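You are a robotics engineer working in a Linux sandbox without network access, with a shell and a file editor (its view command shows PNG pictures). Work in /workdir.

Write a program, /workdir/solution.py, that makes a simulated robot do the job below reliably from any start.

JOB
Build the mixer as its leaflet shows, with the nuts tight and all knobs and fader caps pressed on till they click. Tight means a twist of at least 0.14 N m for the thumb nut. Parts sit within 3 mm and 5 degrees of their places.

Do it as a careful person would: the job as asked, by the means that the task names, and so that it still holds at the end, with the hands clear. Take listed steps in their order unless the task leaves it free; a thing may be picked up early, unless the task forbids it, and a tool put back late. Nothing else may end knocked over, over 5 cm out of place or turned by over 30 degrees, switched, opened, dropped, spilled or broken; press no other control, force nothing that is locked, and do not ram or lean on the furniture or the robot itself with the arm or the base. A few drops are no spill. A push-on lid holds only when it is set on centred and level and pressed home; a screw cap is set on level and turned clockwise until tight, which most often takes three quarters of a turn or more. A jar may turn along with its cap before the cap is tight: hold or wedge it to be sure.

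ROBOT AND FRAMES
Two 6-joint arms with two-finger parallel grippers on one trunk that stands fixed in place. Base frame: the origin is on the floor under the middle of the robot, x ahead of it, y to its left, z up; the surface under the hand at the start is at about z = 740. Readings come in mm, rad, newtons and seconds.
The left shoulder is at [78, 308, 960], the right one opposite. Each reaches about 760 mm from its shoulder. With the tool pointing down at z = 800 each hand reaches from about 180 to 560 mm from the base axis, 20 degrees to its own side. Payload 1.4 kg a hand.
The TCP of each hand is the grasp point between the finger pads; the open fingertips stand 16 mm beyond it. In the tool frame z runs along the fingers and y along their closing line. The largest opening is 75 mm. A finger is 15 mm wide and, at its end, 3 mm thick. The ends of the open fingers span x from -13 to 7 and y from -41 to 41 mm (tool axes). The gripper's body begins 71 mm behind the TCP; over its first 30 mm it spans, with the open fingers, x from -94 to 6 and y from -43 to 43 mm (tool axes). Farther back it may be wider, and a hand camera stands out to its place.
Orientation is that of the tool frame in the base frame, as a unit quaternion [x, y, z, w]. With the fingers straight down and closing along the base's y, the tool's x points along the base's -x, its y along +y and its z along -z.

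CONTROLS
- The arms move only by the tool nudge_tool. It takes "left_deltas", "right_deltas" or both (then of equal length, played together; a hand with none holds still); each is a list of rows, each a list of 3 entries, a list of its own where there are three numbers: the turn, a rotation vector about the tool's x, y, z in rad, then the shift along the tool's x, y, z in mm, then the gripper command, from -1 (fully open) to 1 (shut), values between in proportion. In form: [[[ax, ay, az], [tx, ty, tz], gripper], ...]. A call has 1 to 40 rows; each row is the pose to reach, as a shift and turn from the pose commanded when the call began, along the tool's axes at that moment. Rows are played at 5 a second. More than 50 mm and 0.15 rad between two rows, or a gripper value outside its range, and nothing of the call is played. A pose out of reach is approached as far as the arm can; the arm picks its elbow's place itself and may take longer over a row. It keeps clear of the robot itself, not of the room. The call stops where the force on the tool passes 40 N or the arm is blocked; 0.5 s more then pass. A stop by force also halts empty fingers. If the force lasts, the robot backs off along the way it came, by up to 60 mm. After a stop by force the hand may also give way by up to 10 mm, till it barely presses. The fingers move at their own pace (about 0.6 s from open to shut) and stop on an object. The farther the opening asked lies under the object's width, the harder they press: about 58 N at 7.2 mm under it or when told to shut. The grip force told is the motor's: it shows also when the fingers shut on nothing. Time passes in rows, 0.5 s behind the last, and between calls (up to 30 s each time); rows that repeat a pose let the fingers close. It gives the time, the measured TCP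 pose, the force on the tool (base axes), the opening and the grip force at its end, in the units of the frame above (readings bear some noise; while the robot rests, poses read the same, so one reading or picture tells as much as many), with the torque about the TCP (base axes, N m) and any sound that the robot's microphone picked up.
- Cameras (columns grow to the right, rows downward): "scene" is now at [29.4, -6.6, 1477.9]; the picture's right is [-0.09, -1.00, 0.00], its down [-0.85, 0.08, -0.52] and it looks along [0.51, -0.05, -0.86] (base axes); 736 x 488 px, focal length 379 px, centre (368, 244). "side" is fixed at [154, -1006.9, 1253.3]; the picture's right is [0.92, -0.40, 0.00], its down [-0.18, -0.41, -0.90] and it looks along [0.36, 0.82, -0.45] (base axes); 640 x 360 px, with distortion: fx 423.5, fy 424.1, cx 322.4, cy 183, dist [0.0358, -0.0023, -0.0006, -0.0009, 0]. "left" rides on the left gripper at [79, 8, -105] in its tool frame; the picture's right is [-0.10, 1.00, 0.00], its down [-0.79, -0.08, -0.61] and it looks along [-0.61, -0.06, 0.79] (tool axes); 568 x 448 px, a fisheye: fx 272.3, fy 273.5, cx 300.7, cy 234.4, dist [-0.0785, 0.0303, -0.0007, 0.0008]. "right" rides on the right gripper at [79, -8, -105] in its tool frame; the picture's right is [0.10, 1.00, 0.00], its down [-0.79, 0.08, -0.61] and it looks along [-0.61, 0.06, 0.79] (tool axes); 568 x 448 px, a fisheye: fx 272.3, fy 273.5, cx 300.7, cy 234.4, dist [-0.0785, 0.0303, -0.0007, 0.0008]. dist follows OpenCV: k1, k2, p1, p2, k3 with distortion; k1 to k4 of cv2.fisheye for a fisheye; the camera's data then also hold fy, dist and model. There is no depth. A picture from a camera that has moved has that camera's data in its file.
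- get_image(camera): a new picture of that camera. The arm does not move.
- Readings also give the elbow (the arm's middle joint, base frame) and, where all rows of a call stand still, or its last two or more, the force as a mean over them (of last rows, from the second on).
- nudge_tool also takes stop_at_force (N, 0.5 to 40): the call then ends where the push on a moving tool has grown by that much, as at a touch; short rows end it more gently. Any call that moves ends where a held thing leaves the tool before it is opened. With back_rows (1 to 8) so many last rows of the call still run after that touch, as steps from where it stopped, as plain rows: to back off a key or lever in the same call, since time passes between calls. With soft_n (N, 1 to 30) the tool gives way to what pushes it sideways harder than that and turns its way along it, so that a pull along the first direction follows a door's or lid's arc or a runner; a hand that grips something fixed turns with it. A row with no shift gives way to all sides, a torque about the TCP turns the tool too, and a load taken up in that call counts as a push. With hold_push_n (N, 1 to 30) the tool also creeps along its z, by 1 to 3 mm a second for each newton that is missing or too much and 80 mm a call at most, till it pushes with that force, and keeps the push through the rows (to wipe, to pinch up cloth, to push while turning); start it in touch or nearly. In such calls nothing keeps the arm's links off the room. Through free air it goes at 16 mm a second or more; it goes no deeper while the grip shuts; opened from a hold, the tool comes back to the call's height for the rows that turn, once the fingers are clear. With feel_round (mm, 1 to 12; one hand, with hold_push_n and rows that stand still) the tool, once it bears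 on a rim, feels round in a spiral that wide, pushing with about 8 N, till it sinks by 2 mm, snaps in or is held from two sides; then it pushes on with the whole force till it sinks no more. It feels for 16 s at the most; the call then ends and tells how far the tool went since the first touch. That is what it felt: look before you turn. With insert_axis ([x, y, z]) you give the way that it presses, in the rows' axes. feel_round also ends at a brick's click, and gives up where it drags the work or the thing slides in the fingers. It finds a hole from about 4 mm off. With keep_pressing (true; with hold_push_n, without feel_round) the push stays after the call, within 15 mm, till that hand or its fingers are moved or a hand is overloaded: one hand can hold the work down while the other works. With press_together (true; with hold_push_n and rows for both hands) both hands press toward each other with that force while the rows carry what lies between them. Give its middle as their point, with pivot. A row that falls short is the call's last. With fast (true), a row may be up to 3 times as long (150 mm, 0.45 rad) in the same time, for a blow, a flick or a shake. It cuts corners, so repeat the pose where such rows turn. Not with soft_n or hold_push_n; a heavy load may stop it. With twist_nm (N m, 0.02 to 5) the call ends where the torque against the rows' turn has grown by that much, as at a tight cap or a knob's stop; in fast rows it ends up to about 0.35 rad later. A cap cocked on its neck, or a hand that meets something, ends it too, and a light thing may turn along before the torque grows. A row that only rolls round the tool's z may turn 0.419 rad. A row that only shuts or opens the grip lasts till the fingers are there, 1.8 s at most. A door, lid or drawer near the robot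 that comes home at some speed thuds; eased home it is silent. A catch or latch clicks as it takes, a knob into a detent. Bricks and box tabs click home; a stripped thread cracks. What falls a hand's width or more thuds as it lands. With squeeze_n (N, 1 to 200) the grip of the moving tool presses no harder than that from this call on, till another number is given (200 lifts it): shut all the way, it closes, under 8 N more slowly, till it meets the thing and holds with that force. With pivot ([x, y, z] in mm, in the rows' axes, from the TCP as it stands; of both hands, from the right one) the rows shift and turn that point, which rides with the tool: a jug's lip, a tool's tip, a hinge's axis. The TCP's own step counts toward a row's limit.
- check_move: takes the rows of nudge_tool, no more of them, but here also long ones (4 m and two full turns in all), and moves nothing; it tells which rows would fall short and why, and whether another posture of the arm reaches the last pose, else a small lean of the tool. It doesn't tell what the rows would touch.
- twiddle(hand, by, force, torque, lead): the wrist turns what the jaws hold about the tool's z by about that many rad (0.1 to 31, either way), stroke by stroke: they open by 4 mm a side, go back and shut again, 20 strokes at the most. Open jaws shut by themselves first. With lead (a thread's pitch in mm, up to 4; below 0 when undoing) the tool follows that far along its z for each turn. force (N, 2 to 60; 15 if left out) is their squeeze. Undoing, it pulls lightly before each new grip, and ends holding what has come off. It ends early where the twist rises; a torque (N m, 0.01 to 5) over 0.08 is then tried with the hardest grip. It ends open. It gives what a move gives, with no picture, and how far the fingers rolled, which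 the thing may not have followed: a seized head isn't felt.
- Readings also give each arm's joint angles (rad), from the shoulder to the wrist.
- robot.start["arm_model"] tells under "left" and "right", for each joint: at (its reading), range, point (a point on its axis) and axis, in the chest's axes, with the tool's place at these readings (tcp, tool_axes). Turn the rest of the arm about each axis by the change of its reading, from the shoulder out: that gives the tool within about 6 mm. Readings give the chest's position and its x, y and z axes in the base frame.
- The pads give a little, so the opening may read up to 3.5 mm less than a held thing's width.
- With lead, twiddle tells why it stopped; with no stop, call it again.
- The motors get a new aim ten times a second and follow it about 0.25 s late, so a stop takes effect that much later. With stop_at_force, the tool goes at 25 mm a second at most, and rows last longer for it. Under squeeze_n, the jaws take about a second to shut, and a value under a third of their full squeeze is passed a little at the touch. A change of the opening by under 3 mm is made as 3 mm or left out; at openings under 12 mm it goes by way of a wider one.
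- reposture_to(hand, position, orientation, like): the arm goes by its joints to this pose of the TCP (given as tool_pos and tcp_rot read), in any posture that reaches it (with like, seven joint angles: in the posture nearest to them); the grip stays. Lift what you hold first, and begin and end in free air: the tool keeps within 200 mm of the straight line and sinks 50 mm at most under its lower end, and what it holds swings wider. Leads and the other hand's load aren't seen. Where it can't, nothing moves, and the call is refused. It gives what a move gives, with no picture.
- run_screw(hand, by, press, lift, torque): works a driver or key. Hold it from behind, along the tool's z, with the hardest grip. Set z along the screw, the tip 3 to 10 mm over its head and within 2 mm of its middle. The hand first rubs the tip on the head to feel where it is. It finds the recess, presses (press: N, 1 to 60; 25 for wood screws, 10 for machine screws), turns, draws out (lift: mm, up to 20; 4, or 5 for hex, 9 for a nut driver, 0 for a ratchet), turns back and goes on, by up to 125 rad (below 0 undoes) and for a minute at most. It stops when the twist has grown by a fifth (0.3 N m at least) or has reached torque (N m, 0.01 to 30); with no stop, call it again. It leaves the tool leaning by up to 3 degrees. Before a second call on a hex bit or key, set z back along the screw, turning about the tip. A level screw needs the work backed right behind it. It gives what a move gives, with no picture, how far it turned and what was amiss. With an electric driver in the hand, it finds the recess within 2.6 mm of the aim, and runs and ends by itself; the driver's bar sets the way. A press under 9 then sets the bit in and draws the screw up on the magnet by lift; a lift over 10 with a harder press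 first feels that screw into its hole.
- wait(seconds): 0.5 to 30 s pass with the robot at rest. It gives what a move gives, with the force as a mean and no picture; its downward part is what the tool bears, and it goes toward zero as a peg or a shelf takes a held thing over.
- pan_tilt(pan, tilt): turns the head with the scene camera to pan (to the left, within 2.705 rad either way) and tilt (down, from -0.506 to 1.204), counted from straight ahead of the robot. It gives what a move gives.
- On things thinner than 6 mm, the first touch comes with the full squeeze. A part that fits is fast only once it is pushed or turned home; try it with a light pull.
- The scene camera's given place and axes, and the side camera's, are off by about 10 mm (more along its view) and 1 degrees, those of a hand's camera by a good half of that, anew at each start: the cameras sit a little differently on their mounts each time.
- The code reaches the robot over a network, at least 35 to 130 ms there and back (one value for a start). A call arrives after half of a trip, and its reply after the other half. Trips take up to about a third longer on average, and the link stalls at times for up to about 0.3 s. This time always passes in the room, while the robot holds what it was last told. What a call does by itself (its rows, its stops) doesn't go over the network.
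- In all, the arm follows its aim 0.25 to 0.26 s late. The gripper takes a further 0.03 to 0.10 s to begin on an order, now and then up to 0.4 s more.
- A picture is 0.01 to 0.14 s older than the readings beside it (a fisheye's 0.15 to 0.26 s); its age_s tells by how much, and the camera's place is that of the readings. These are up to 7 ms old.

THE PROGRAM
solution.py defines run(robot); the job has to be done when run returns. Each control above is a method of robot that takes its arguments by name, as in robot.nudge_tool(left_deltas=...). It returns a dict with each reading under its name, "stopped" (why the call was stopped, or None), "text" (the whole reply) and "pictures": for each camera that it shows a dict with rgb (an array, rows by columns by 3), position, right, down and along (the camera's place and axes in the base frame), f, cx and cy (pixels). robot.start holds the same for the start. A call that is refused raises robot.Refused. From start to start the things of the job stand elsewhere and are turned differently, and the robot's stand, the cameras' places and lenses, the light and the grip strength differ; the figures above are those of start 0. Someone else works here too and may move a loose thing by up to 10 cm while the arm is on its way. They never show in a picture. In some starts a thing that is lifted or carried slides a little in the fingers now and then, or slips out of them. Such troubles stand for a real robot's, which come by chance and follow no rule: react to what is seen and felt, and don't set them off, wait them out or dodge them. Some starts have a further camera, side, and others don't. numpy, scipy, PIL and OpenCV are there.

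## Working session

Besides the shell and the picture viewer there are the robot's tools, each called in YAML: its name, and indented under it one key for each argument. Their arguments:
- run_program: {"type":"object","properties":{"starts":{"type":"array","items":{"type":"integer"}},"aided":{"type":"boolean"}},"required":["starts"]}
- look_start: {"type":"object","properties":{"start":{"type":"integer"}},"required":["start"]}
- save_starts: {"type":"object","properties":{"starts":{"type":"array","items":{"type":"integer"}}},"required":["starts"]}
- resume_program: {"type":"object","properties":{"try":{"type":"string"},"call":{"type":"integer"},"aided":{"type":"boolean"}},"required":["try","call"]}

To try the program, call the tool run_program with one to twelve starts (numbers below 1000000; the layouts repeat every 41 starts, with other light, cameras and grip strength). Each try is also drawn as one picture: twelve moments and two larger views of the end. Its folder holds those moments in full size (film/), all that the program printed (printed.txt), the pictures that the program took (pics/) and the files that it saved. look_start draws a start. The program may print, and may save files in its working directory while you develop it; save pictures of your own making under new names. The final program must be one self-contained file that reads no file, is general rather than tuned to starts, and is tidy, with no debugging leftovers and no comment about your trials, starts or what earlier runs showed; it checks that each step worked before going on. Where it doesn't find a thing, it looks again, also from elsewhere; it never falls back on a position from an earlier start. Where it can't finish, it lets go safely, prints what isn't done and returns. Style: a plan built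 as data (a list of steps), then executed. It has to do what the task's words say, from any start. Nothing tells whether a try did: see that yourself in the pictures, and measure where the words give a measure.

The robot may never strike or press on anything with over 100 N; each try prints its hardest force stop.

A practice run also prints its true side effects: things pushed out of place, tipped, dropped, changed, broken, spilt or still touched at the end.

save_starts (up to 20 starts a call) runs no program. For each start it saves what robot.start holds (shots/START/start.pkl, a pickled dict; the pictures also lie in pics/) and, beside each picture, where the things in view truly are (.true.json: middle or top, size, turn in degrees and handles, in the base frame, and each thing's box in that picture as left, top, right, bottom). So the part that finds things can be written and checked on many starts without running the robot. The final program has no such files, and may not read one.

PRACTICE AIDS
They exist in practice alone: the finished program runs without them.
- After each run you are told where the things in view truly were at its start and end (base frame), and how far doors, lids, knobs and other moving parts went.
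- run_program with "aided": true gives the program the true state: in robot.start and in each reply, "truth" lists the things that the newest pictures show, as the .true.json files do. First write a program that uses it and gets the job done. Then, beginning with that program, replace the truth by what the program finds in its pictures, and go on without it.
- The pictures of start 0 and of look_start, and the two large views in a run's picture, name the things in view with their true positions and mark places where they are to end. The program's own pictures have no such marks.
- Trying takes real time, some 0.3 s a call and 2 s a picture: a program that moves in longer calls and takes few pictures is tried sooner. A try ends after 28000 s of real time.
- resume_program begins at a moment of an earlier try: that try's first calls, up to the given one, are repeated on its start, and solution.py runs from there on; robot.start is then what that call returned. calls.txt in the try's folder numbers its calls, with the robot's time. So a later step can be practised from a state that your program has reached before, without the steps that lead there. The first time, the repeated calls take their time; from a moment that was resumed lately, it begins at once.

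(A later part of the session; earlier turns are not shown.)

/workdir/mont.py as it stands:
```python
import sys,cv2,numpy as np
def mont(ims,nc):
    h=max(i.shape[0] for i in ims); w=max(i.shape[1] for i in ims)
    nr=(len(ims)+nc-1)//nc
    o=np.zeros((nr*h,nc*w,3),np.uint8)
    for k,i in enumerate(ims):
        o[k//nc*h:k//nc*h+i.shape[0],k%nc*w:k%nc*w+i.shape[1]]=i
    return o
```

run_program:
  starts: [38,39,40,115,116]

```text
start 38: the program ran to its end; ended at 2454 s after 1172 calls; force stops 0; side effects: none; picture: runs/086_start38/film.png
truly, at the start (base frame, mm): mixer case middle [582.0, 78.0, 770.0], turned -93.0 degrees; channel card middle [465.0, 438.0, 776.0], turned -91.0 degrees; channel card middle [462.0, 306.0, 776.0], turned -91.0 degrees; channel card middle [464.0, 394.0, 776.0], turned -91.0 degrees; main card middle [463.0, 350.0, 776.0], turned -91.0 degrees; faceplate middle [573.0, -221.0, 758.0], turned -81.0 degrees; thumb nut middle [703.0, 378.0, 746.0], turned 6.0 degrees; thumb nut middle [339.0, 252.0, 746.0], turned -79.0 degrees; thumb nut middle [433.0, 88.0, 746.0], turned -56.0 degrees; thumb nut middle [437.0, 26.0, 746.0], turned 148.0 degrees; red knob middle [427.0, 168.0, 749.0], turned -54.0 degrees; red knob middle [353.0, 88.0, 749.0], turned -173.0 degrees; red knob middle [437.0, -322.0, 749.0], turned 26.0 degrees; blue knob middle [606.0, 291.0, 749.0], turned -108.0 degrees; blue knob middle [385.0, -292.0, 749.0], turned 125.0 degrees; blue knob middle [541.0, 500.0, 749.0], turned -48.0 degrees
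truly, at the end (base frame, mm): mixer case middle [418.0, 57.0, 770.0], turned -86.0 degrees; channel card middle [413.0, 126.0, 778.0], turned -86.0 degrees; channel card middle [419.0, 34.0, 778.0], turned -86.0 degrees; channel card middle [416.0, 80.0, 778.0], turned -86.0 degrees; main card middle [423.0, -12.0, 778.0], turned -86.0 degrees; faceplate middle [419.0, 56.0, 808.0], turned -86.0 degrees; thumb nut middle [502.0, -48.0, 799.0], turned -50.0 degrees; thumb nut middle [334.0, 162.0, 799.0], turned -71.0 degrees; thumb nut middle [350.0, -59.0, 799.0], turned -12.0 degrees; thumb nut middle [485.0, 174.0, 799.0], turned 143.0 degrees; red knob middle [471.0, 38.0, 803.0], turned 27.0 degrees; red knob middle [464.0, 129.0, 803.0], turned -170.0 degrees; red knob middle [468.0, 84.0, 803.0], turned 74.0 degrees; blue knob middle [433.0, 36.0, 803.0], turned -149.0 degrees; blue knob middle [430.0, 81.0, 803.0], turned 172.0 degrees; blue knob middle [427.0, 127.0, 803.0], turned 15.0 degrees
case in front of the robot: the fingers missed the nut
The mixer is built.

start 39: the program ran to its end; ended at 2920 s after 1490 calls; force stops 0; side effects: none; picture: runs/086_start39/film.png
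truly, at the start (base frame, mm): mixer case middle [572.0, 76.0, 770.0], turned -78.0 degrees; channel card middle [604.0, 476.0, 776.0], turned -84.0 degrees; channel card middle [617.0, 345.0, 776.0], turned -84.0 degrees; channel card middle [608.0, 432.0, 776.0], turned -84.0 degrees; main card middle [613.0, 388.0, 776.0], turned -84.0 degrees; faceplate middle [669.0, -260.0, 758.0], turned 161.0 degrees; thumb nut middle [336.0, 308.0, 746.0], turned 120.0 degrees; thumb nut middle [354.0, 455.0, 746.0], turned -69.0 degrees; thumb nut middle [407.0, 26.0, 746.0], turned -92.0 degrees; thumb nut middle [445.0, -153.0, 746.0], turned -46.0 degrees; red knob middle [427.0, 63.0, 749.0], turned -2.0 degrees; red knob middle [383.0, 340.0, 749.0], turned -5.0 degrees; red knob middle [339.0, 51.0, 749.0], turned 148.0 degrees; blue knob middle [340.0, 100.0, 749.0], turned 101.0 degrees; blue knob middle [426.0, 248.0, 749.0], turned -66.0 degrees; blue knob middle [395.0, 117.0, 749.0], turned 166.0 degrees
truly, at the end (base frame, mm): mixer case middle [418.0, -7.0, 770.0], turned -89.0 degrees; channel card middle [416.0, 62.0, 778.0], turned -89.0 degrees; channel card middle [418.0, -30.0, 778.0], turned -89.0 degrees; channel card middle [417.0, 15.0, 778.0], turned -89.0 degrees; main card middle [419.0, -76.0, 778.0], turned -89.0 degrees; faceplate middle [418.0, -7.0, 808.0], turned -89.0 degrees; thumb nut middle [344.0, -120.0, 799.0], turned 125.0 degrees; thumb nut middle [492.0, 105.0, 799.0], turned -92.0 degrees; thumb nut middle [340.0, 102.0, 799.0], turned -31.0 degrees; thumb nut middle [496.0, -117.0, 799.0], turned 179.0 degrees; red knob middle [469.0, 16.0, 803.0], turned 91.0 degrees; red knob middle [468.0, 63.0, 803.0], turned -17.0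 degrees; red knob middle [470.0, -29.0, 803.0], turned 45.0 degrees; blue knob middle [431.0, 16.0, 803.0], turned 119.0 degrees; blue knob middle [432.0, -30.0, 803.0], turned 177.0 degrees; blue knob middle [430.0, 62.0, 803.0], turned 168.0 degrees
thumb nut 1: the nut slipped out of the left hand
thumb nut 3: the nut slipped out of the right hand
thumb nut 3: the nut part does not go over its pin
thumb nut 4: the nut part does not go over its pin
The mixer is built.

start 40: the program ran to its end; ended at 2029 s after 989 calls; force stops 0; side effects: none; picture: runs/086_start40/film.png
truly, at the start (base frame, mm): mixer case middle [597.0, -17.0, 770.0], turned -89.0 degrees; channel card middle [554.0, 378.0, 776.0], turned -90.0 degrees; channel card middle [553.0, 246.0, 776.0], turned -90.0 degrees; channel card middle [553.0, 334.0, 776.0], turned -90.0 degrees; main card middle [553.0, 290.0, 776.0], turned -90.0 degrees; faceplate middle [697.0, -290.0, 758.0], turned 171.0 degrees; thumb nut middle [389.0, 180.0, 746.0], turned -74.0 degrees; thumb nut middle [421.0, 383.0, 746.0], turned 55.0 degrees; thumb nut middle [473.0, 51.0, 746.0], turned -137.0 degrees; thumb nut middle [418.0, -287.0, 746.0], turned 17.0 degrees; red knob middle [423.0, 13.0, 749.0], turned 42.0 degrees; red knob middle [441.0, 322.0, 749.0], turned -152.0 degrees; red knob middle [457.0, -167.0, 749.0], turned 73.0 degrees; blue knob middle [381.0, 448.0, 749.0], turned -88.0 degrees; blue knob middle [479.0, -309.0, 749.0], turned -73.0 degrees; blue knob middle [452.0, 136.0, 749.0], turned -22.0 degrees
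truly, at the end (base frame, mm): mixer case middle [402.0, 9.0, 770.0], turned -90.0 degrees; channel card middle [402.0, 77.0, 778.0], turned -90.0 degrees; channel card middle [402.0, -14.0, 778.0], turned -90.0 degrees; channel card middle [402.0, 32.0, 778.0], turned -90.0 degrees; main card middle [401.0, -60.0, 778.0], turned -90.0 degrees; faceplate middle [402.0, 8.0, 808.0], turned -90.0 degrees; thumb nut middle [477.0, -103.0, 799.0], turned -139.0 degrees; thumb nut middle [478.0, 119.0, 799.0], turned 9.0 degrees; thumb nut middle [326.0, 120.0, 799.0], turned -29.0 degrees; thumb nut middle [325.0, -102.0, 799.0], turned 117.0 degrees; red knob middle [454.0, 31.0, 803.0], turned -170.0 degrees; red knob middle [454.0, 77.0, 803.0], turned -124.0 degrees; red knob middle [454.0, -14.0, 803.0], turned 6.0 degrees; blue knob middle [416.0, 32.0, 803.0], turned -90.0 degrees; blue knob middle [416.0, -14.0, 803.0], turned 0.0 degrees; blue knob middle [416.0, 77.0, 803.0], turned -24.0 degrees
The mixer is built.

start 115: the program ran to its end; ended at 2381 s after 1131 calls; force stops 0; side effects: none; picture: runs/086_start115/film.png
truly, at the start (base frame, mm): mixer case middle [565.0, 93.0, 770.0], turned -79.0 degrees; channel card middle [598.0, 425.0, 776.0], turned -94.0 degrees; channel card middle [588.0, 294.0, 776.0], turned -94.0 degrees; channel card middle [594.0, 381.0, 776.0], turned -94.0 degrees; main card middle [591.0, 337.0, 776.0], turned -94.0 degrees; faceplate middle [593.0, -216.0, 758.0], turned -90.0 degrees; thumb nut middle [339.0, 396.0, 746.0], turned 59.0 degrees; thumb nut middle [335.0, 292.0, 746.0], turned -44.0 degrees; thumb nut middle [381.0, 197.0, 746.0], turned 7.0 degrees; thumb nut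 middle [359.0, -256.0, 746.0], turned -89.0 degrees; red knob middle [410.0, 327.0, 749.0], turned 80.0 degrees; red knob middle [391.0, 432.0, 749.0], turned 104.0 degrees; red knob middle [360.0, 10.0, 749.0], turned -104.0 degrees; blue knob middle [388.0, 138.0, 749.0], turned -148.0 degrees; blue knob middle [367.0, -53.0, 749.0], turned -140.0 degrees; blue knob middle [476.0, 480.0, 749.0], turned -121.0 degrees
truly, at the end (base frame, mm): mixer case middle [415.0, 72.0, 770.0], turned -90.0 degrees; channel card middle [415.0, 141.0, 778.0], turned -90.0 degrees; channel card middle [415.0, 49.0, 778.0], turned -90.0 degrees; channel card middle [415.0, 95.0, 778.0], turned -90.0 degrees; main card middle [414.0, 3.0, 778.0], turned -90.0 degrees; faceplate middle [415.0, 72.0, 808.0], turned -90.0 degrees; thumb nut middle [492.0, 183.0, 799.0], turned -6.0 degrees; thumb nut middle [340.0, 183.0, 799.0], turned -38.0 degrees; thumb nut middle [339.0, -39.0, 799.0], turned -64.0 degrees; thumb nut middle [491.0, -39.0, 799.0], turned -81.0 degrees; red knob middle [467.0, 140.0, 803.0], turned 65.0 degrees; red knob middle [467.0, 94.0, 803.0], turned 59.0 degrees; red knob middle [467.0, 48.0, 803.0], turned -89.0 degrees; blue knob middle [429.0, 141.0, 803.0], turned -148.0 degrees; blue knob middle [429.0, 49.0, 803.0], turned -19.0 degrees; blue knob middle [429.0, 95.0, 803.0], turned 180.0 degrees
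case in front of the robot: the cap part is not where it was
card of channel 2: the card slipped out of the left hand
The mixer is built.

start 116: the program ran to its end; ended at 2605 s after 1324 calls; force stops 0; side effects: none; picture: runs/086_start116/film.png
truly, at the start (base frame, mm): mixer case middle [575.0, 105.0, 770.0], turned -91.0 degrees; channel card middle [559.0, 427.0, 776.0], turned -87.0 degrees; channel card middle [566.0, 295.0, 776.0], turned -87.0 degrees; channel card middle [561.0, 383.0, 776.0], turned -87.0 degrees; main card middle [563.0, 339.0, 776.0], turned -87.0 degrees; faceplate middle [620.0, -271.0, 758.0], turned -7.0 degrees; thumb nut middle [590.0, 530.0, 746.0], turned -4.0 degrees; thumb nut middle [422.0, 464.0, 746.0], turned -114.0 degrees; thumb nut middle [445.0, -297.0, 746.0], turned 99.0 degrees; thumb nut middle [449.0, 207.0, 746.0], turned 52.0 degrees; red knob middle [414.0, 328.0, 749.0], turned 55.0 degrees; red knob middle [322.0, 46.0, 749.0], turned 164.0 degrees; red knob middle [448.0, 76.0, 749.0], turned -146.0 degrees; blue knob middle [402.0, 243.0, 749.0], turned -32.0 degrees; blue knob middle [390.0, 0.0, 749.0], turned 66.0 degrees; blue knob middle [329.0, 241.0, 749.0], turned -76.0 degrees
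truly, at the end (base frame, mm): mixer case middle [407.0, 3.0, 770.0], turned -89.0 degrees; channel card middle [405.0, 72.0, 778.0], turned -89.0 degrees; channel card middle [408.0, -19.0, 778.0], turned -89.0 degrees; channel card middle [407.0, 26.0, 778.0], turned -89.0 degrees; main card middle [409.0, -66.0, 778.0], turned -89.0 degrees; faceplate middle [407.0, 3.0, 808.0], turned -89.0 degrees; thumb nut middle [486.0, -106.0, 799.0], turned -170.0 degrees; thumb nut middle [480.0, 116.0, 799.0], turned 177.0 degrees; thumb nut middle [334.0, -110.0, 799.0], turned 77.0 degrees; thumb nut middle [328.0, 112.0, 799.0], turned 146.0 degrees; red knob middle [457.0, 73.0, 803.0], turned -2.0 degrees; red knob middle [459.0, 27.0, 803.0], turned 45.0 degrees; red knob middle [460.0, -18.0, 803.0], turned 156.0 degrees; blue knob middle [421.0, 26.0, 803.0], turned -59.0 degrees; blue knob middle [422.0, -19.0, 803.0], turned 86.0 degrees; blue knob middle [419.0, 72.0, 803.0], turned -88.0 degrees
case in front of the robot: the cap part is not where it was
thumb nut 4: the nut part does not go over its pin
The mixer is built.
```

```bash
cd /workdir; cmp solution.py good_v3.py && echo same; cat > lastpics.py <<'E'
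import sys,glob,os,cv2,numpy as np
from mont import mont
ims=[]
for d in sys.argv[2:]:
    fs=sorted(glob.glob(d+'/pics/*.png'),key=lambda f:int(os.path.basename(f).split('_')[0]))
    for f in fs[-2:]:
        im=cv2.imread(f)[0:260,110:490]; im=cv2.resize(im[::-1,::-1],None,fx=1.3,fy=1.3,interpolation=cv2.INTER_CUBIC)
        cv2.putText(im,d.split('_')[-1]+' '+os.path.basename(f)[:-4],(4,16),0,0.55,(0,255,255),1); ims.append(im)
cv2.imwrite(sys.argv[1],mont(ims,4))
E
python3 lastpics.py v/last086.png runs/086_start38 runs/086_start39 runs/086_start40 runs/086_start115 runs/086_start116; python3 lastpics.py v/last080.png runs/080_start3[3-7]
```

```text
same
```

View /workdir/v/last086.png

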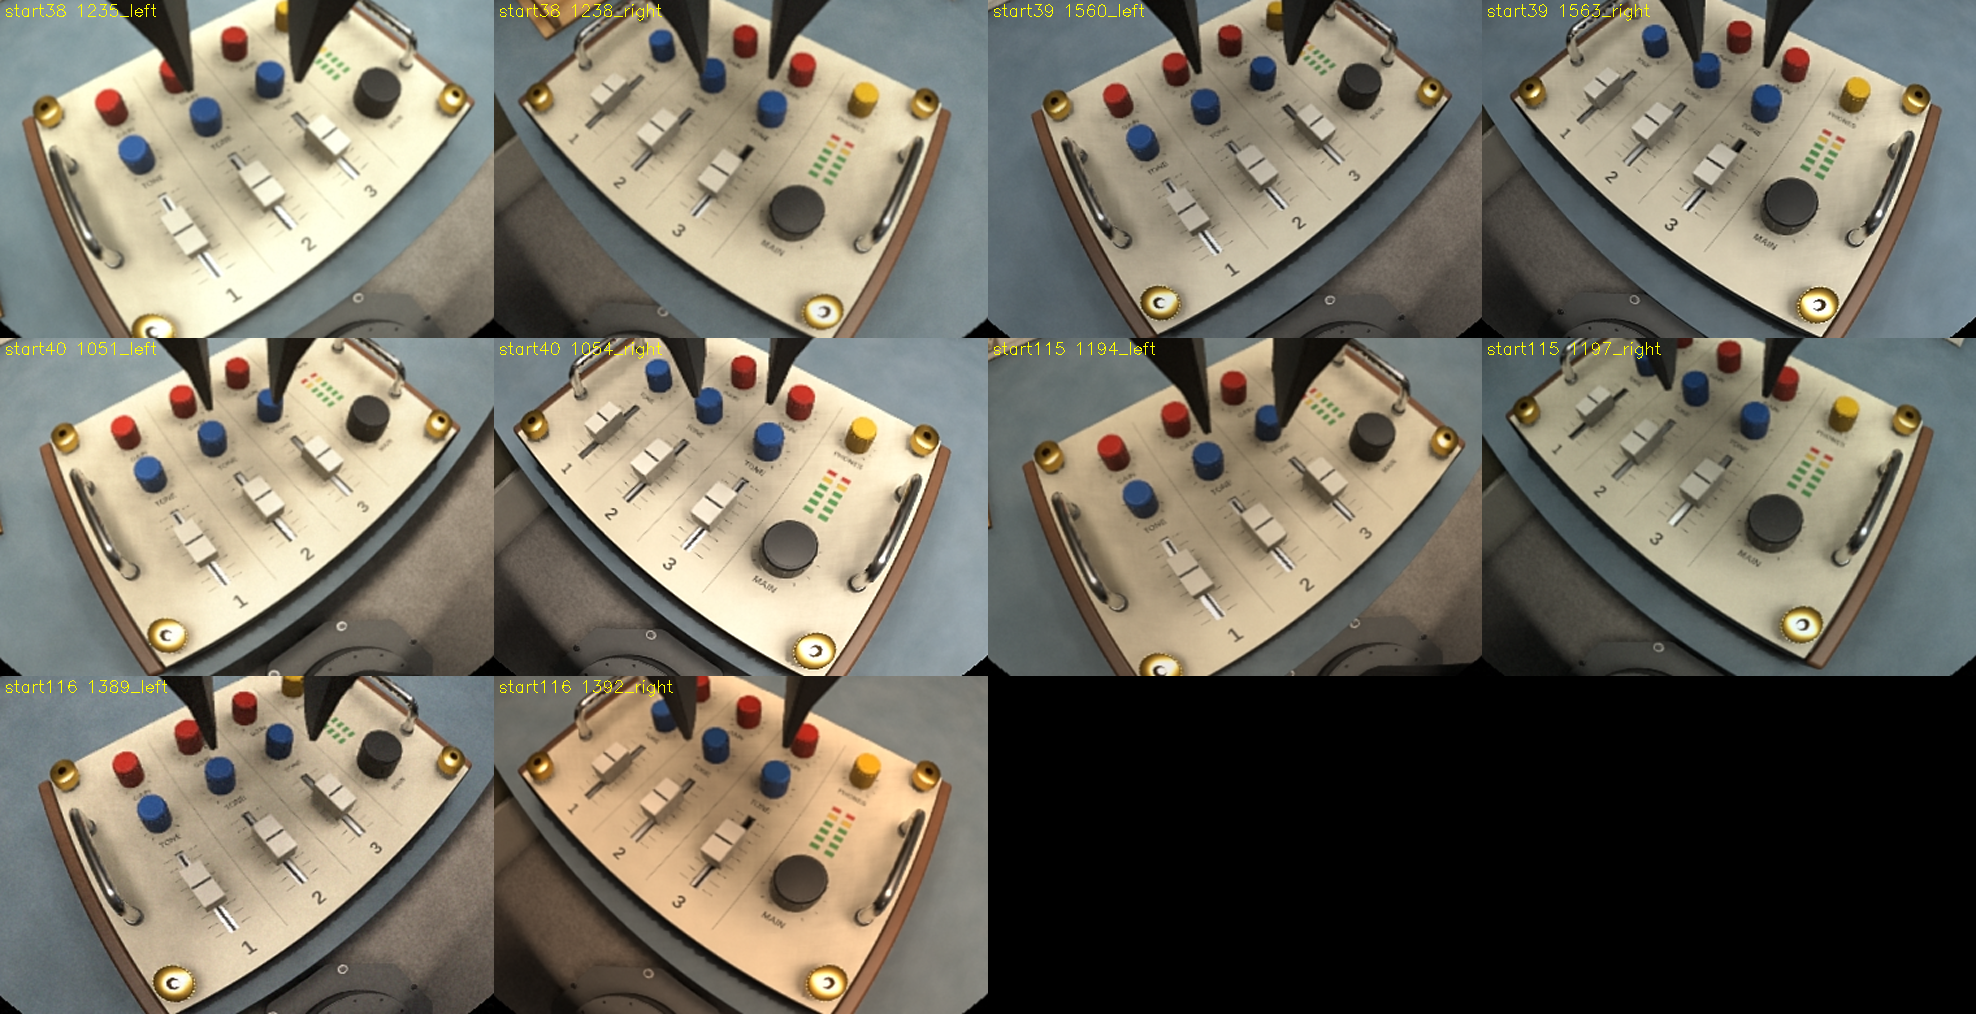

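View /workdir/v/last080.png

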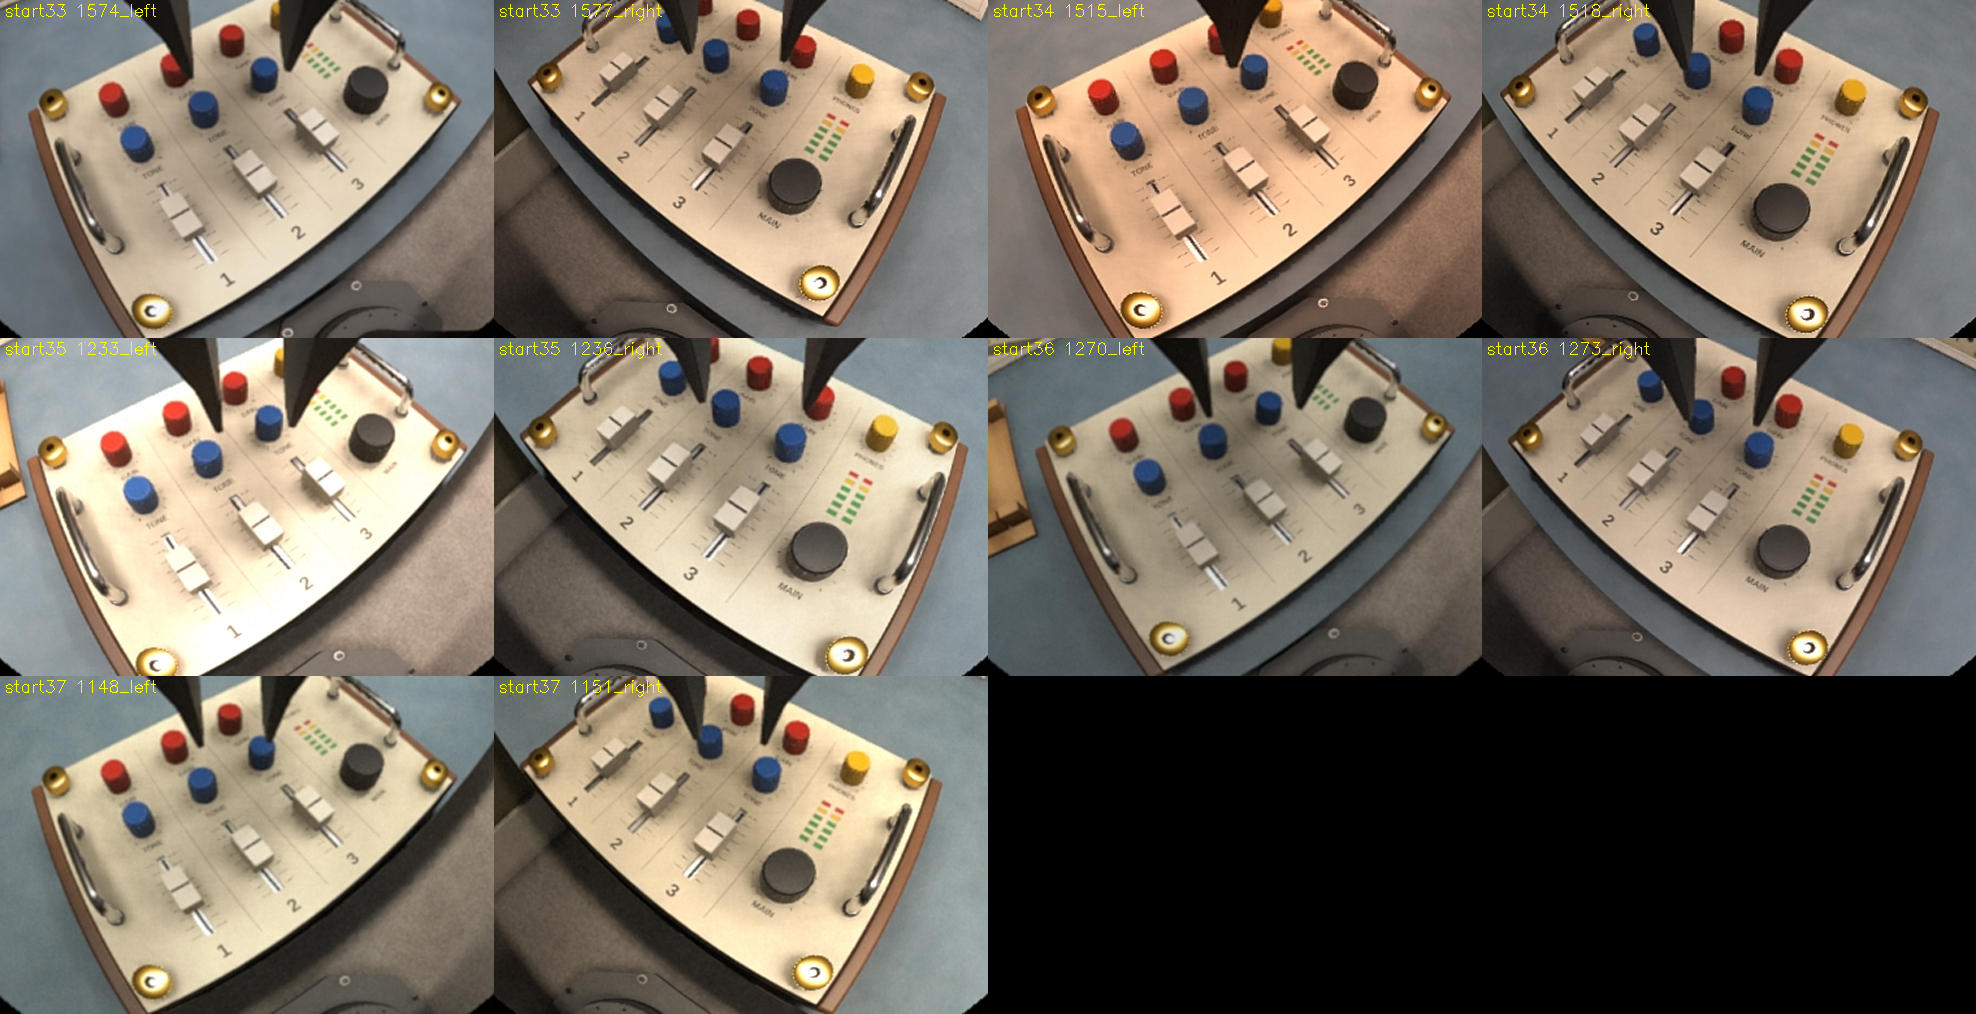

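run_program:
  starts: [125,130,135,140,145]

```text
start 125: the program ran to its end; ended at 2337 s after 1112 calls; force stops 0; side effects: none; picture: runs/087_start125/film.png
truly, at the start (base frame, mm): mixer case middle [616.0, 30.0, 770.0], turned -90.0 degrees; channel card middle [590.0, 401.0, 776.0], turned -85.0 degrees; channel card middle [602.0, 269.0, 776.0], turned -85.0 degrees; channel card middle [594.0, 357.0, 776.0], turned -85.0 degrees; main card middle [598.0, 313.0, 776.0], turned -85.0 degrees; faceplate middle [634.0, -312.0, 758.0], turned -179.0 degrees; thumb nut middle [468.0, 405.0, 746.0], turned 22.0 degrees; thumb nut middle [656.0, 504.0, 746.0], turned 34.0 degrees; thumb nut middle [424.0, -67.0, 746.0], turned -30.0 degrees; thumb nut middle [439.0, 58.0, 746.0], turned 177.0 degrees; red knob middle [477.0, 143.0, 749.0], turned 27.0 degrees; red knob middle [416.0, 12.0, 749.0], turned 112.0 degrees; red knob middle [516.0, -194.0, 749.0], turned -85.0 degrees; blue knob middle [433.0, 236.0, 749.0], turned 107.0 degrees; blue knob middle [448.0, -121.0, 749.0], turned 39.0 degrees; blue knob middle [459.0, 329.0, 749.0], turned 70.0 degrees
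truly, at the end (base frame, mm): mixer case middle [441.0, 13.0, 770.0], turned -87.0 degrees; channel card middle [438.0, 83.0, 778.0], turned -87.0 degrees; channel card middle [442.0, -9.0, 778.0], turned -87.0 degrees; channel card middle [440.0, 36.0, 778.0], turned -87.0 degrees; main card middle [445.0, -55.0, 778.0], turned -87.0 degrees; faceplate middle [441.0, 14.0, 808.0], turned -87.0 degrees; thumb nut middle [359.0, 120.0, 799.0], turned 21.0 degrees; thumb nut middle [523.0, -93.0, 799.0], turned -61.0 degrees; thumb nut middle [371.0, -102.0, 799.0], turned -96.0 degrees; thumb nut middle [511.0, 128.0, 799.0], turned 165.0 degrees; red knob middle [489.0, 85.0, 803.0], turned 149.0 degrees; red knob middle [492.0, 39.0, 803.0], turned 23.0 degrees; red knob middle [494.0, -6.0, 803.0], turned -174.0 degrees; blue knob middle [454.0, 37.0, 803.0], turned 154.0 degrees; blue knob middle [456.0, -8.0, 803.0], turned 118.0 degrees; blue knob middle [452.0, 83.0, 803.0], turned 42.0 degrees
faceplate: the faceplate has been moved
The mixer is built.

start 130: the program ran to its end; ended at 2441 s after 1208 calls; force stops 0; side effects: none; picture: runs/087_start130/film.png
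truly, at the start (base frame, mm): mixer case middle [596.0, 14.0, 770.0], turned -89.0 degrees; channel card middle [579.0, 363.0, 776.0], turned -92.0 degrees; channel card middle [574.0, 231.0, 776.0], turned -92.0 degrees; channel card middle [578.0, 319.0, 776.0], turned -92.0 degrees; main card middle [576.0, 275.0, 776.0], turned -92.0 degrees; faceplate middle [744.0, -406.0, 758.0], turned -95.0 degrees; thumb nut middle [454.0, 222.0, 746.0], turned -88.0 degrees; thumb nut middle [401.0, 208.0, 746.0], turned 56.0 degrees; thumb nut middle [452.0, -88.0, 746.0], turned 82.0 degrees; thumb nut middle [475.0, -354.0, 746.0], turned 153.0 degrees; red knob middle [382.0, 113.0, 749.0], turned -2.0 degrees; red knob middle [380.0, 261.0, 749.0], turned 33.0 degrees; red knob middle [402.0, -167.0, 749.0], turned -149.0 degrees; blue knob middle [697.0, 328.0, 749.0], turned -92.0 degrees; blue knob middle [500.0, -158.0, 749.0], turned -164.0 degrees; blue knob middle [429.0, 103.0, 749.0], turned 170.0 degrees
truly, at the end (base frame, mm): mixer case middle [438.0, 4.0, 770.0], turned -90.0 degrees; channel card middle [438.0, 72.0, 778.0], turned -90.0 degrees; channel card middle [438.0, -19.0, 778.0], turned -90.0 degrees; channel card middle [438.0, 27.0, 778.0], turned -90.0 degrees; main card middle [438.0, -65.0, 778.0], turned -90.0 degrees; faceplate middle [439.0, 4.0, 808.0], turned -90.0 degrees; thumb nut middle [514.0, 114.0, 799.0], turned -97.0 degrees; thumb nut middle [362.0, 115.0, 799.0], turned 61.0 degrees; thumb nut middle [514.0, -108.0, 799.0], turned 85.0 degrees; thumb nut middle [362.0, -107.0, 799.0], turned -98.0 degrees; red knob middle [490.0, 72.0, 803.0], turned 72.0 degrees; red knob middle [490.0, 27.0, 803.0], turned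 123.0 degrees; red knob middle [490.0, -19.0, 803.0], turned 135.0 degrees; blue knob middle [452.0, -19.0, 803.0], turned 146.0 degrees; blue knob middle [452.0, 27.0, 803.0], turned 135.0 degrees; blue knob middle [452.0, 72.0, 803.0], turned 153.0 degrees
faceplate: the plate is out of reach
The mixer is built.

start 135: the program ran to its end; ended at 3299 s after 1693 calls; force stops 0; side effects: none; picture: runs/087_start135/film.png
truly, at the start (base frame, mm): mixer case middle [557.0, -74.0, 770.0], turned -88.0 degrees; channel card middle [522.0, 289.0, 776.0], turned -85.0 degrees; channel card middle [534.0, 157.0, 776.0], turned -85.0 degrees; channel card middle [526.0, 245.0, 776.0], turned -85.0 degrees; main card middle [530.0, 201.0, 776.0], turned -85.0 degrees; faceplate middle [552.0, -402.0, 758.0], turned -111.0 degrees; thumb nut middle [377.0, 110.0, 746.0], turned -3.0 degrees; thumb nut middle [385.0, 226.0, 746.0], turned 6.0 degrees; thumb nut middle [425.0, -152.0, 746.0], turned 141.0 degrees; thumb nut middle [385.0, -428.0, 746.0], turned -53.0 degrees; red knob middle [328.0, -131.0, 749.0], turned -41.0 degrees; red knob middle [335.0, 232.0, 749.0], turned -178.0 degrees; red knob middle [344.0, -357.0, 749.0], turned 55.0 degrees; blue knob middle [379.0, 338.0, 749.0], turned 106.0 degrees; blue knob middle [347.0, 56.0, 749.0], turned 17.0 degrees; blue knob middle [391.0, 38.0, 749.0], turned 29.0 degrees
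truly, at the end (base frame, mm): mixer case middle [410.0, -28.0, 770.0], turned -95.0 degrees; channel card middle [416.0, 41.0, 778.0], turned -95.0 degrees; channel card middle [408.0, -51.0, 778.0], turned -95.0 degrees; channel card middle [412.0, -5.0, 778.0], turned -95.0 degrees; main card middle [405.0, -97.0, 778.0], turned -95.0 degrees; faceplate middle [411.0, -28.0, 808.0], turned -95.0 degrees; thumb nut middle [496.0, 76.0, 799.0], turned -66.0 degrees; thumb nut middle [345.0, 89.0, 799.0], turned 54.0 degrees; thumb nut middle [325.0, -132.0, 799.0], turned 67.0 degrees; thumb nut middle [476.0, -145.0, 799.0], turned -156.0 degrees; red knob middle [464.0, -10.0, 803.0], turned 65.0 degrees; red knob middle [468.0, 36.0, 803.0], turned -135.0 degrees; red knob middle [460.0, -55.0, 803.0], turned 173.0 degrees; blue knob middle [422.0, -52.0, 803.0], turned 159.0 degrees; blue knob middle [426.0, -7.0, 803.0], turned 71.0 degrees; blue knob middle [430.0, 40.0, 803.0], turned 42.0 degrees
case in front of the robot: the fingers missed the cap
thumb nut 1: the left hand met something
thumb nut 2: the nut part does not go over its pin
thumb nut 3: the nut slipped out of the right hand
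thumb nut 4: the nut part had fallen over
blue tone knob 1: the blue part had fallen over
The mixer is built.

start 140: the program ran to its end; ended at 2538 s after 1225 calls; force stops 0; side effects: none; picture: runs/087_start140/film.png
truly, at the start (base frame, mm): mixer case middle [559.0, 60.0, 770.0], turned -91.0 degrees; channel card middle [546.0, 378.0, 776.0], turned -92.0 degrees; channel card middle [542.0, 246.0, 776.0], turned -92.0 degrees; channel card middle [544.0, 334.0, 776.0], turned -92.0 degrees; main card middle [543.0, 290.0, 776.0], turned -92.0 degrees; faceplate middle [632.0, -354.0, 758.0], turned -172.0 degrees; thumb nut middle [389.0, 369.0, 746.0], turned -126.0 degrees; thumb nut middle [570.0, 433.0, 746.0], turned -171.0 degrees; thumb nut middle [417.0, -314.0, 746.0], turned 88.0 degrees; thumb nut middle [460.0, -378.0, 746.0], turned 3.0 degrees; red knob middle [627.0, 451.0, 749.0], turned -26.0 degrees; red knob middle [423.0, 148.0, 749.0], turned 76.0 degrees; red knob middle [421.0, -84.0, 749.0], turned 105.0 degrees; blue knob middle [425.0, 84.0, 749.0], turned 39.0 degrees; blue knob middle [645.0, -167.0, 749.0], turned -52.0 degrees; blue knob middle [384.0, -98.0, 749.0], turned -172.0 degrees
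truly, at the end (base frame, mm): mixer case middle [440.0, 4.0, 770.0], turned -86.0 degrees; channel card middle [436.0, 73.0, 778.0], turned -86.0 degrees; channel card middle [441.0, -19.0, 778.0], turned -86.0 degrees; channel card middle [439.0, 27.0, 778.0], turned -86.0 degrees; main card middle [445.0, -65.0, 778.0], turned -86.0 degrees; faceplate middle [439.0, 4.0, 808.0], turned -86.0 degrees; thumb nut middle [357.0, 110.0, 799.0], turned -164.0 degrees; thumb nut middle [509.0, 119.0, 799.0], turned -123.0 degrees; thumb nut middle [371.0, -112.0, 799.0], turned 36.0 degrees; thumb nut middle [523.0, -102.0, 799.0], turned 29.0 degrees; red knob middle [493.0, -16.0, 803.0], turned -83.0 degrees; red knob middle [488.0, 76.0, 803.0], turned 94.0 degrees; red knob middle [490.0, 30.0, 803.0], turned 123.0 degrees; blue knob middle [450.0, 74.0, 803.0], turned 96.0 degrees; blue knob middle [455.0, -18.0, 803.0], turned -33.0 degrees; blue knob middle [452.0, 28.0, 803.0], turned 109.0 degrees
case in front of the robot: the blue part is not where it was
The mixer is built.

start 145: the program ran to its end; ended at 2252 s after 1157 calls; force stops 0; side effects: none; picture: runs/087_start145/film.png
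truly, at the start (base frame, mm): mixer case middle [565.0, 57.0, 770.0], turned -88.0 degrees; channel card middle [601.0, 383.0, 776.0], turned -81.0 degrees; channel card middle [621.0, 252.0, 776.0], turned -81.0 degrees; channel card middle [608.0, 339.0, 776.0], turned -81.0 degrees; main card middle [614.0, 296.0, 776.0], turned -81.0 degrees; faceplate middle [674.0, -287.0, 758.0], turned 177.0 degrees; thumb nut middle [403.0, 314.0, 746.0], turned 32.0 degrees; thumb nut middle [385.0, 270.0, 746.0], turned -56.0 degrees; thumb nut middle [425.0, -20.0, 746.0], turned 56.0 degrees; thumb nut middle [462.0, -176.0, 746.0], turned 48.0 degrees; red knob middle [406.0, 207.0, 749.0], turned 26.0 degrees; red knob middle [371.0, -102.0, 749.0], turned 31.0 degrees; red knob middle [508.0, -144.0, 749.0], turned -167.0 degrees; blue knob middle [450.0, 305.0, 749.0], turned 152.0 degrees; blue knob middle [411.0, 135.0, 749.0], turned 167.0 degrees; blue knob middle [413.0, 371.0, 749.0], turned 62.0 degrees
truly, at the end (base frame, mm): mixer case middle [437.0, -3.0, 770.0], turned -88.0 degrees; channel card middle [434.0, 66.0, 778.0], turned -88.0 degrees; channel card middle [437.0, -25.0, 778.0], turned -88.0 degrees; channel card middle [436.0, 20.0, 778.0], turned -88.0 degrees; main card middle [439.0, -71.0, 778.0], turned -88.0 degrees; faceplate middle [436.0, -2.0, 808.0], turned -88.0 degrees; thumb nut middle [509.0, 111.0, 799.0], turned 0.0 degrees; thumb nut middle [358.0, 106.0, 799.0], turned -72.0 degrees; thumb nut middle [516.0, -111.0, 799.0], turned 8.0 degrees; thumb nut middle [364.0, -116.0, 799.0], turned -20.0 degrees; red knob middle [486.0, 67.0, 803.0], turned 105.0 degrees; red knob middle [488.0, 22.0, 803.0], turned 35.0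 degrees; red knob middle [489.0, -24.0, 803.0], turned -71.0 degrees; blue knob middle [450.0, 21.0, 803.0], turned -159.0 degrees; blue knob middle [451.0, -25.0, 803.0], turned 21.0 degrees; blue knob middle [448.0, 66.0, 803.0], turned -24.0 degrees
The mixer is built.
```

```bash
cd /workdir; cmp solution.py good_v3.py && cmp solution.py runs/087_start135/solution.py && cmp solution.py runs/086_start38/solution.py && echo same; python3 lastpics.py v/last087.png runs/087_start1*; cat runs/086_start*/printed.txt runs/087_start*/printed.txt | sort | uniq -c; grep -n "^import\|^from" solution.py; grep -n -i "truth\|open(\|pickle\|start [0-9]" solution.py
```

```text
same
     10 The mixer is built.
      1 blue tone knob 1: the blue part had fallen over
      1 card of channel 2: the card slipped out of the left hand
      1 case in front of the robot: the blue part is not where it was
      2 case in front of the robot: the cap part is not where it was
      1 case in front of the robot: the fingers missed the cap
      1 case in front of the robot: the fingers missed the nut
      1 faceplate: the faceplate has been moved
      1 faceplate: the plate is out of reach
      1 thumb nut 1: the left hand met something
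      1 thumb nut 1: the nut slipped out of the left hand
      1 thumb nut 2: the nut part does not go over its pin
      1 thumb nut 3: the nut part does not go over its pin
      2 thumb nut 3: the nut slipped out of the right hand
      2 thumb nut 4: the nut part does not go over its pin
      1 thumb nut 4: the nut part had fallen over
7:import collections
8:import copy
9:import functools
10:import itertools
12:import cv2
13:import numpy as np
14:from numpy.linalg import inv, norm
15:from scipy.optimize import linprog
16:from scipy.sparse.csgraph import dijkstra
17:from scipy.spatial.transform import Rotation
```

View /workdir/v/last087.png

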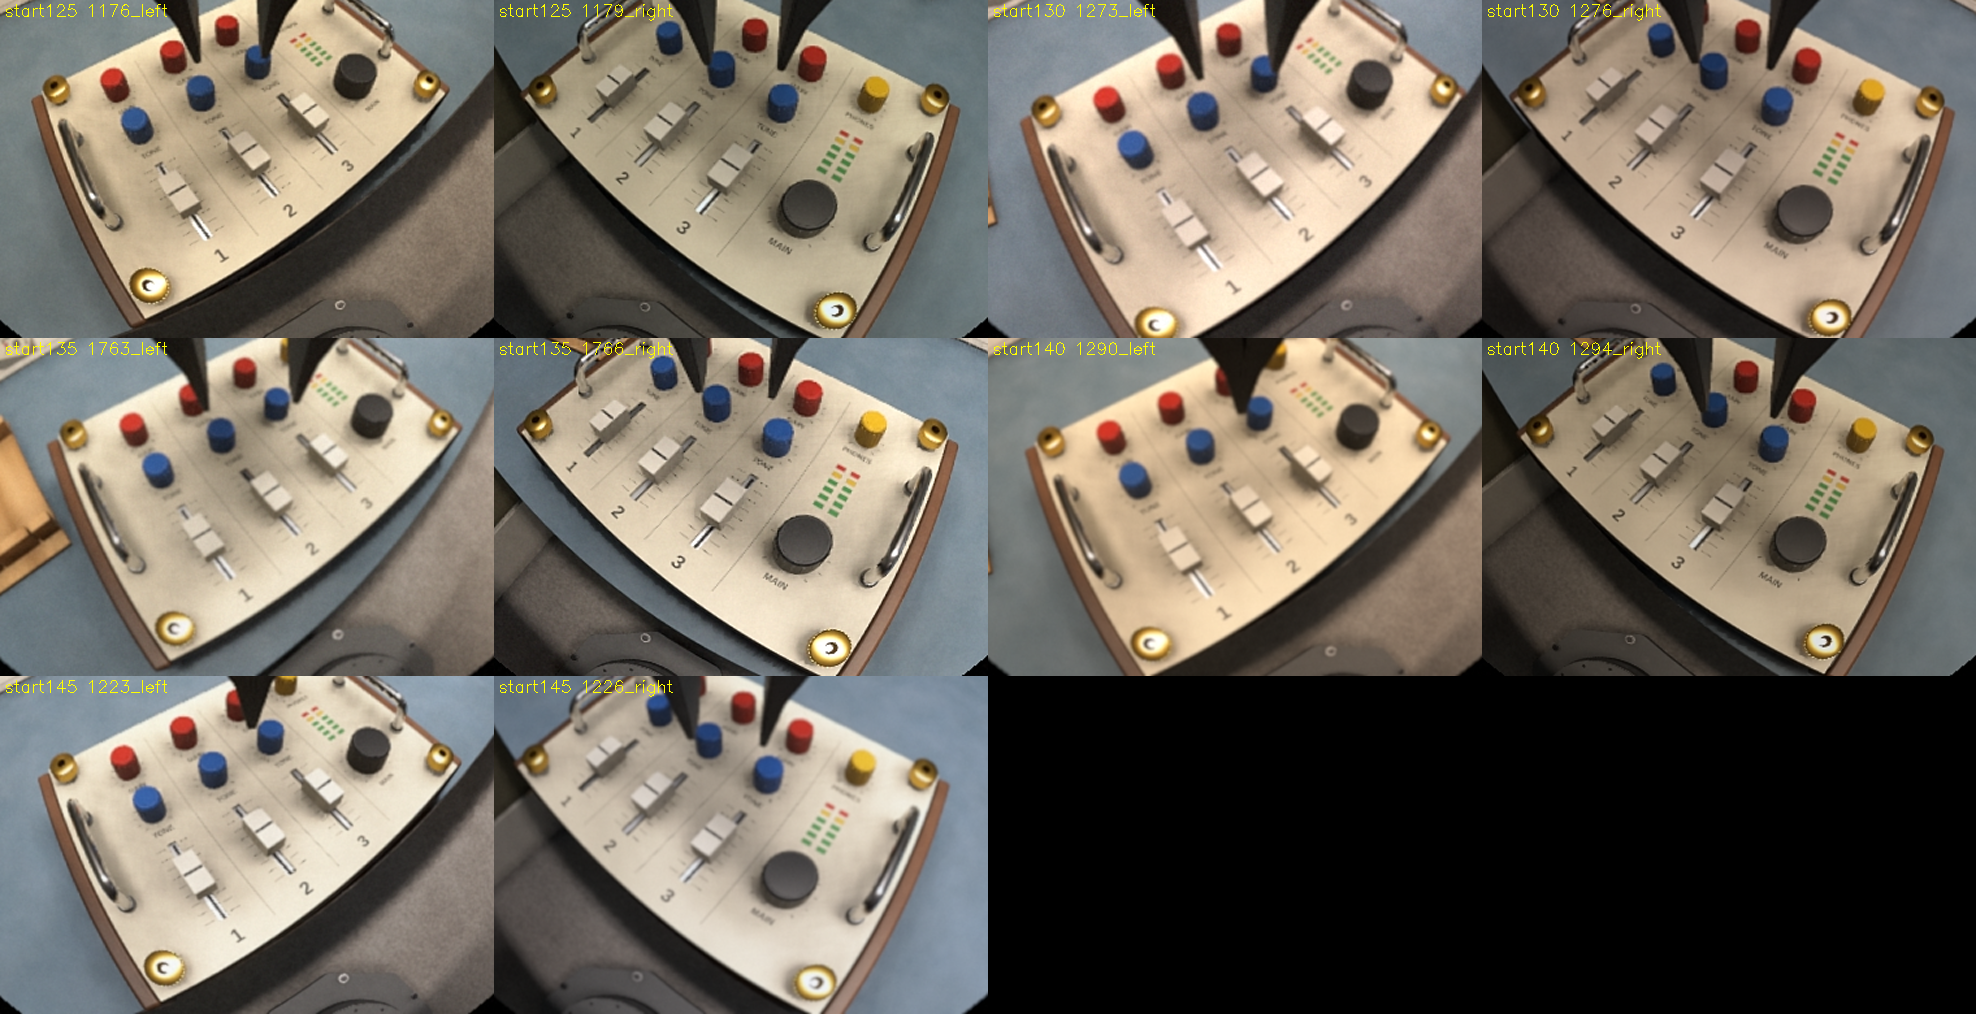

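View /workdir/runs/087_start135/film.png

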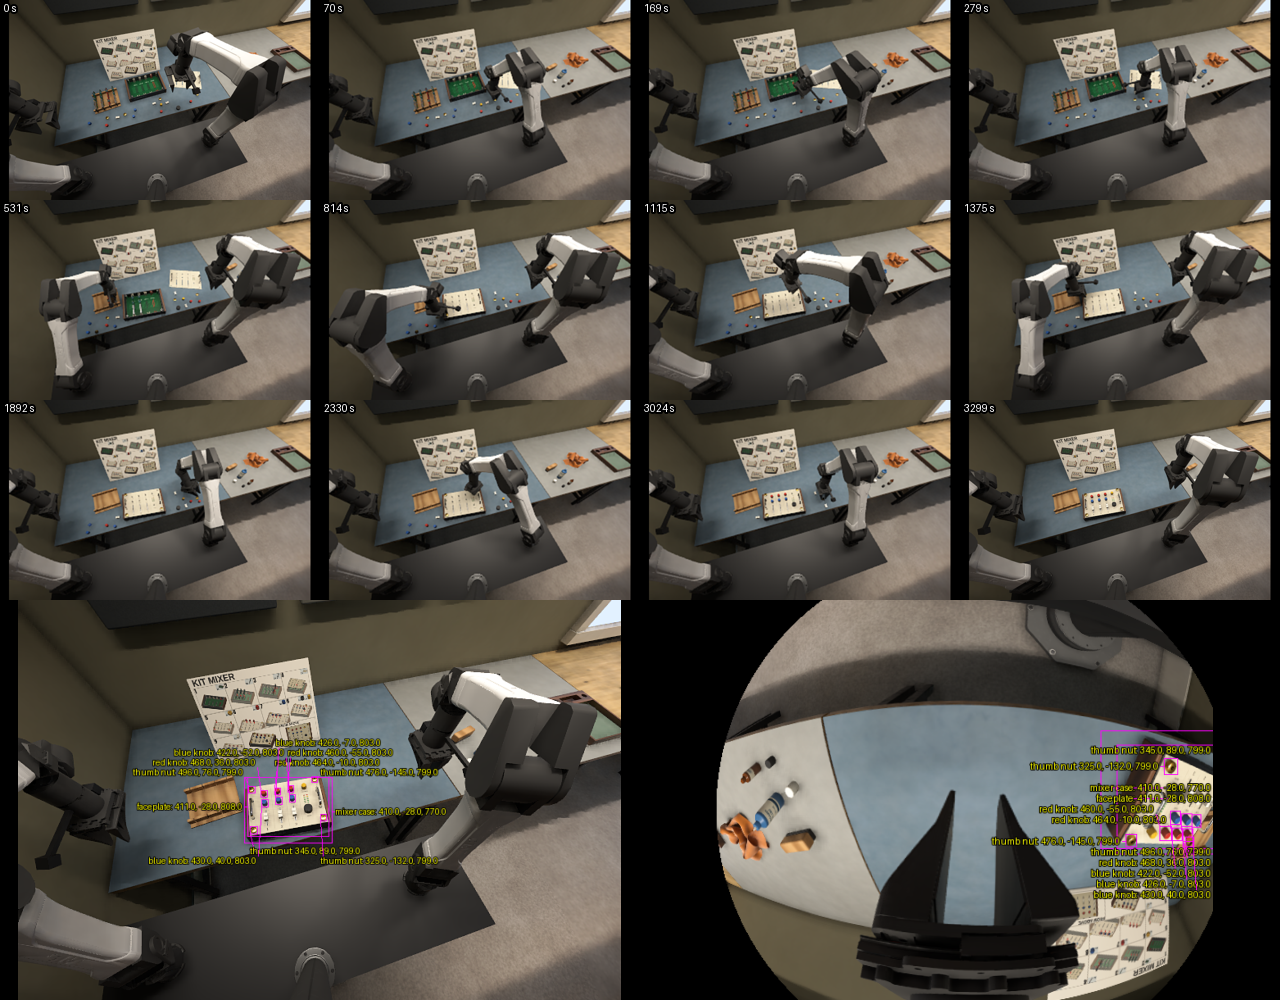

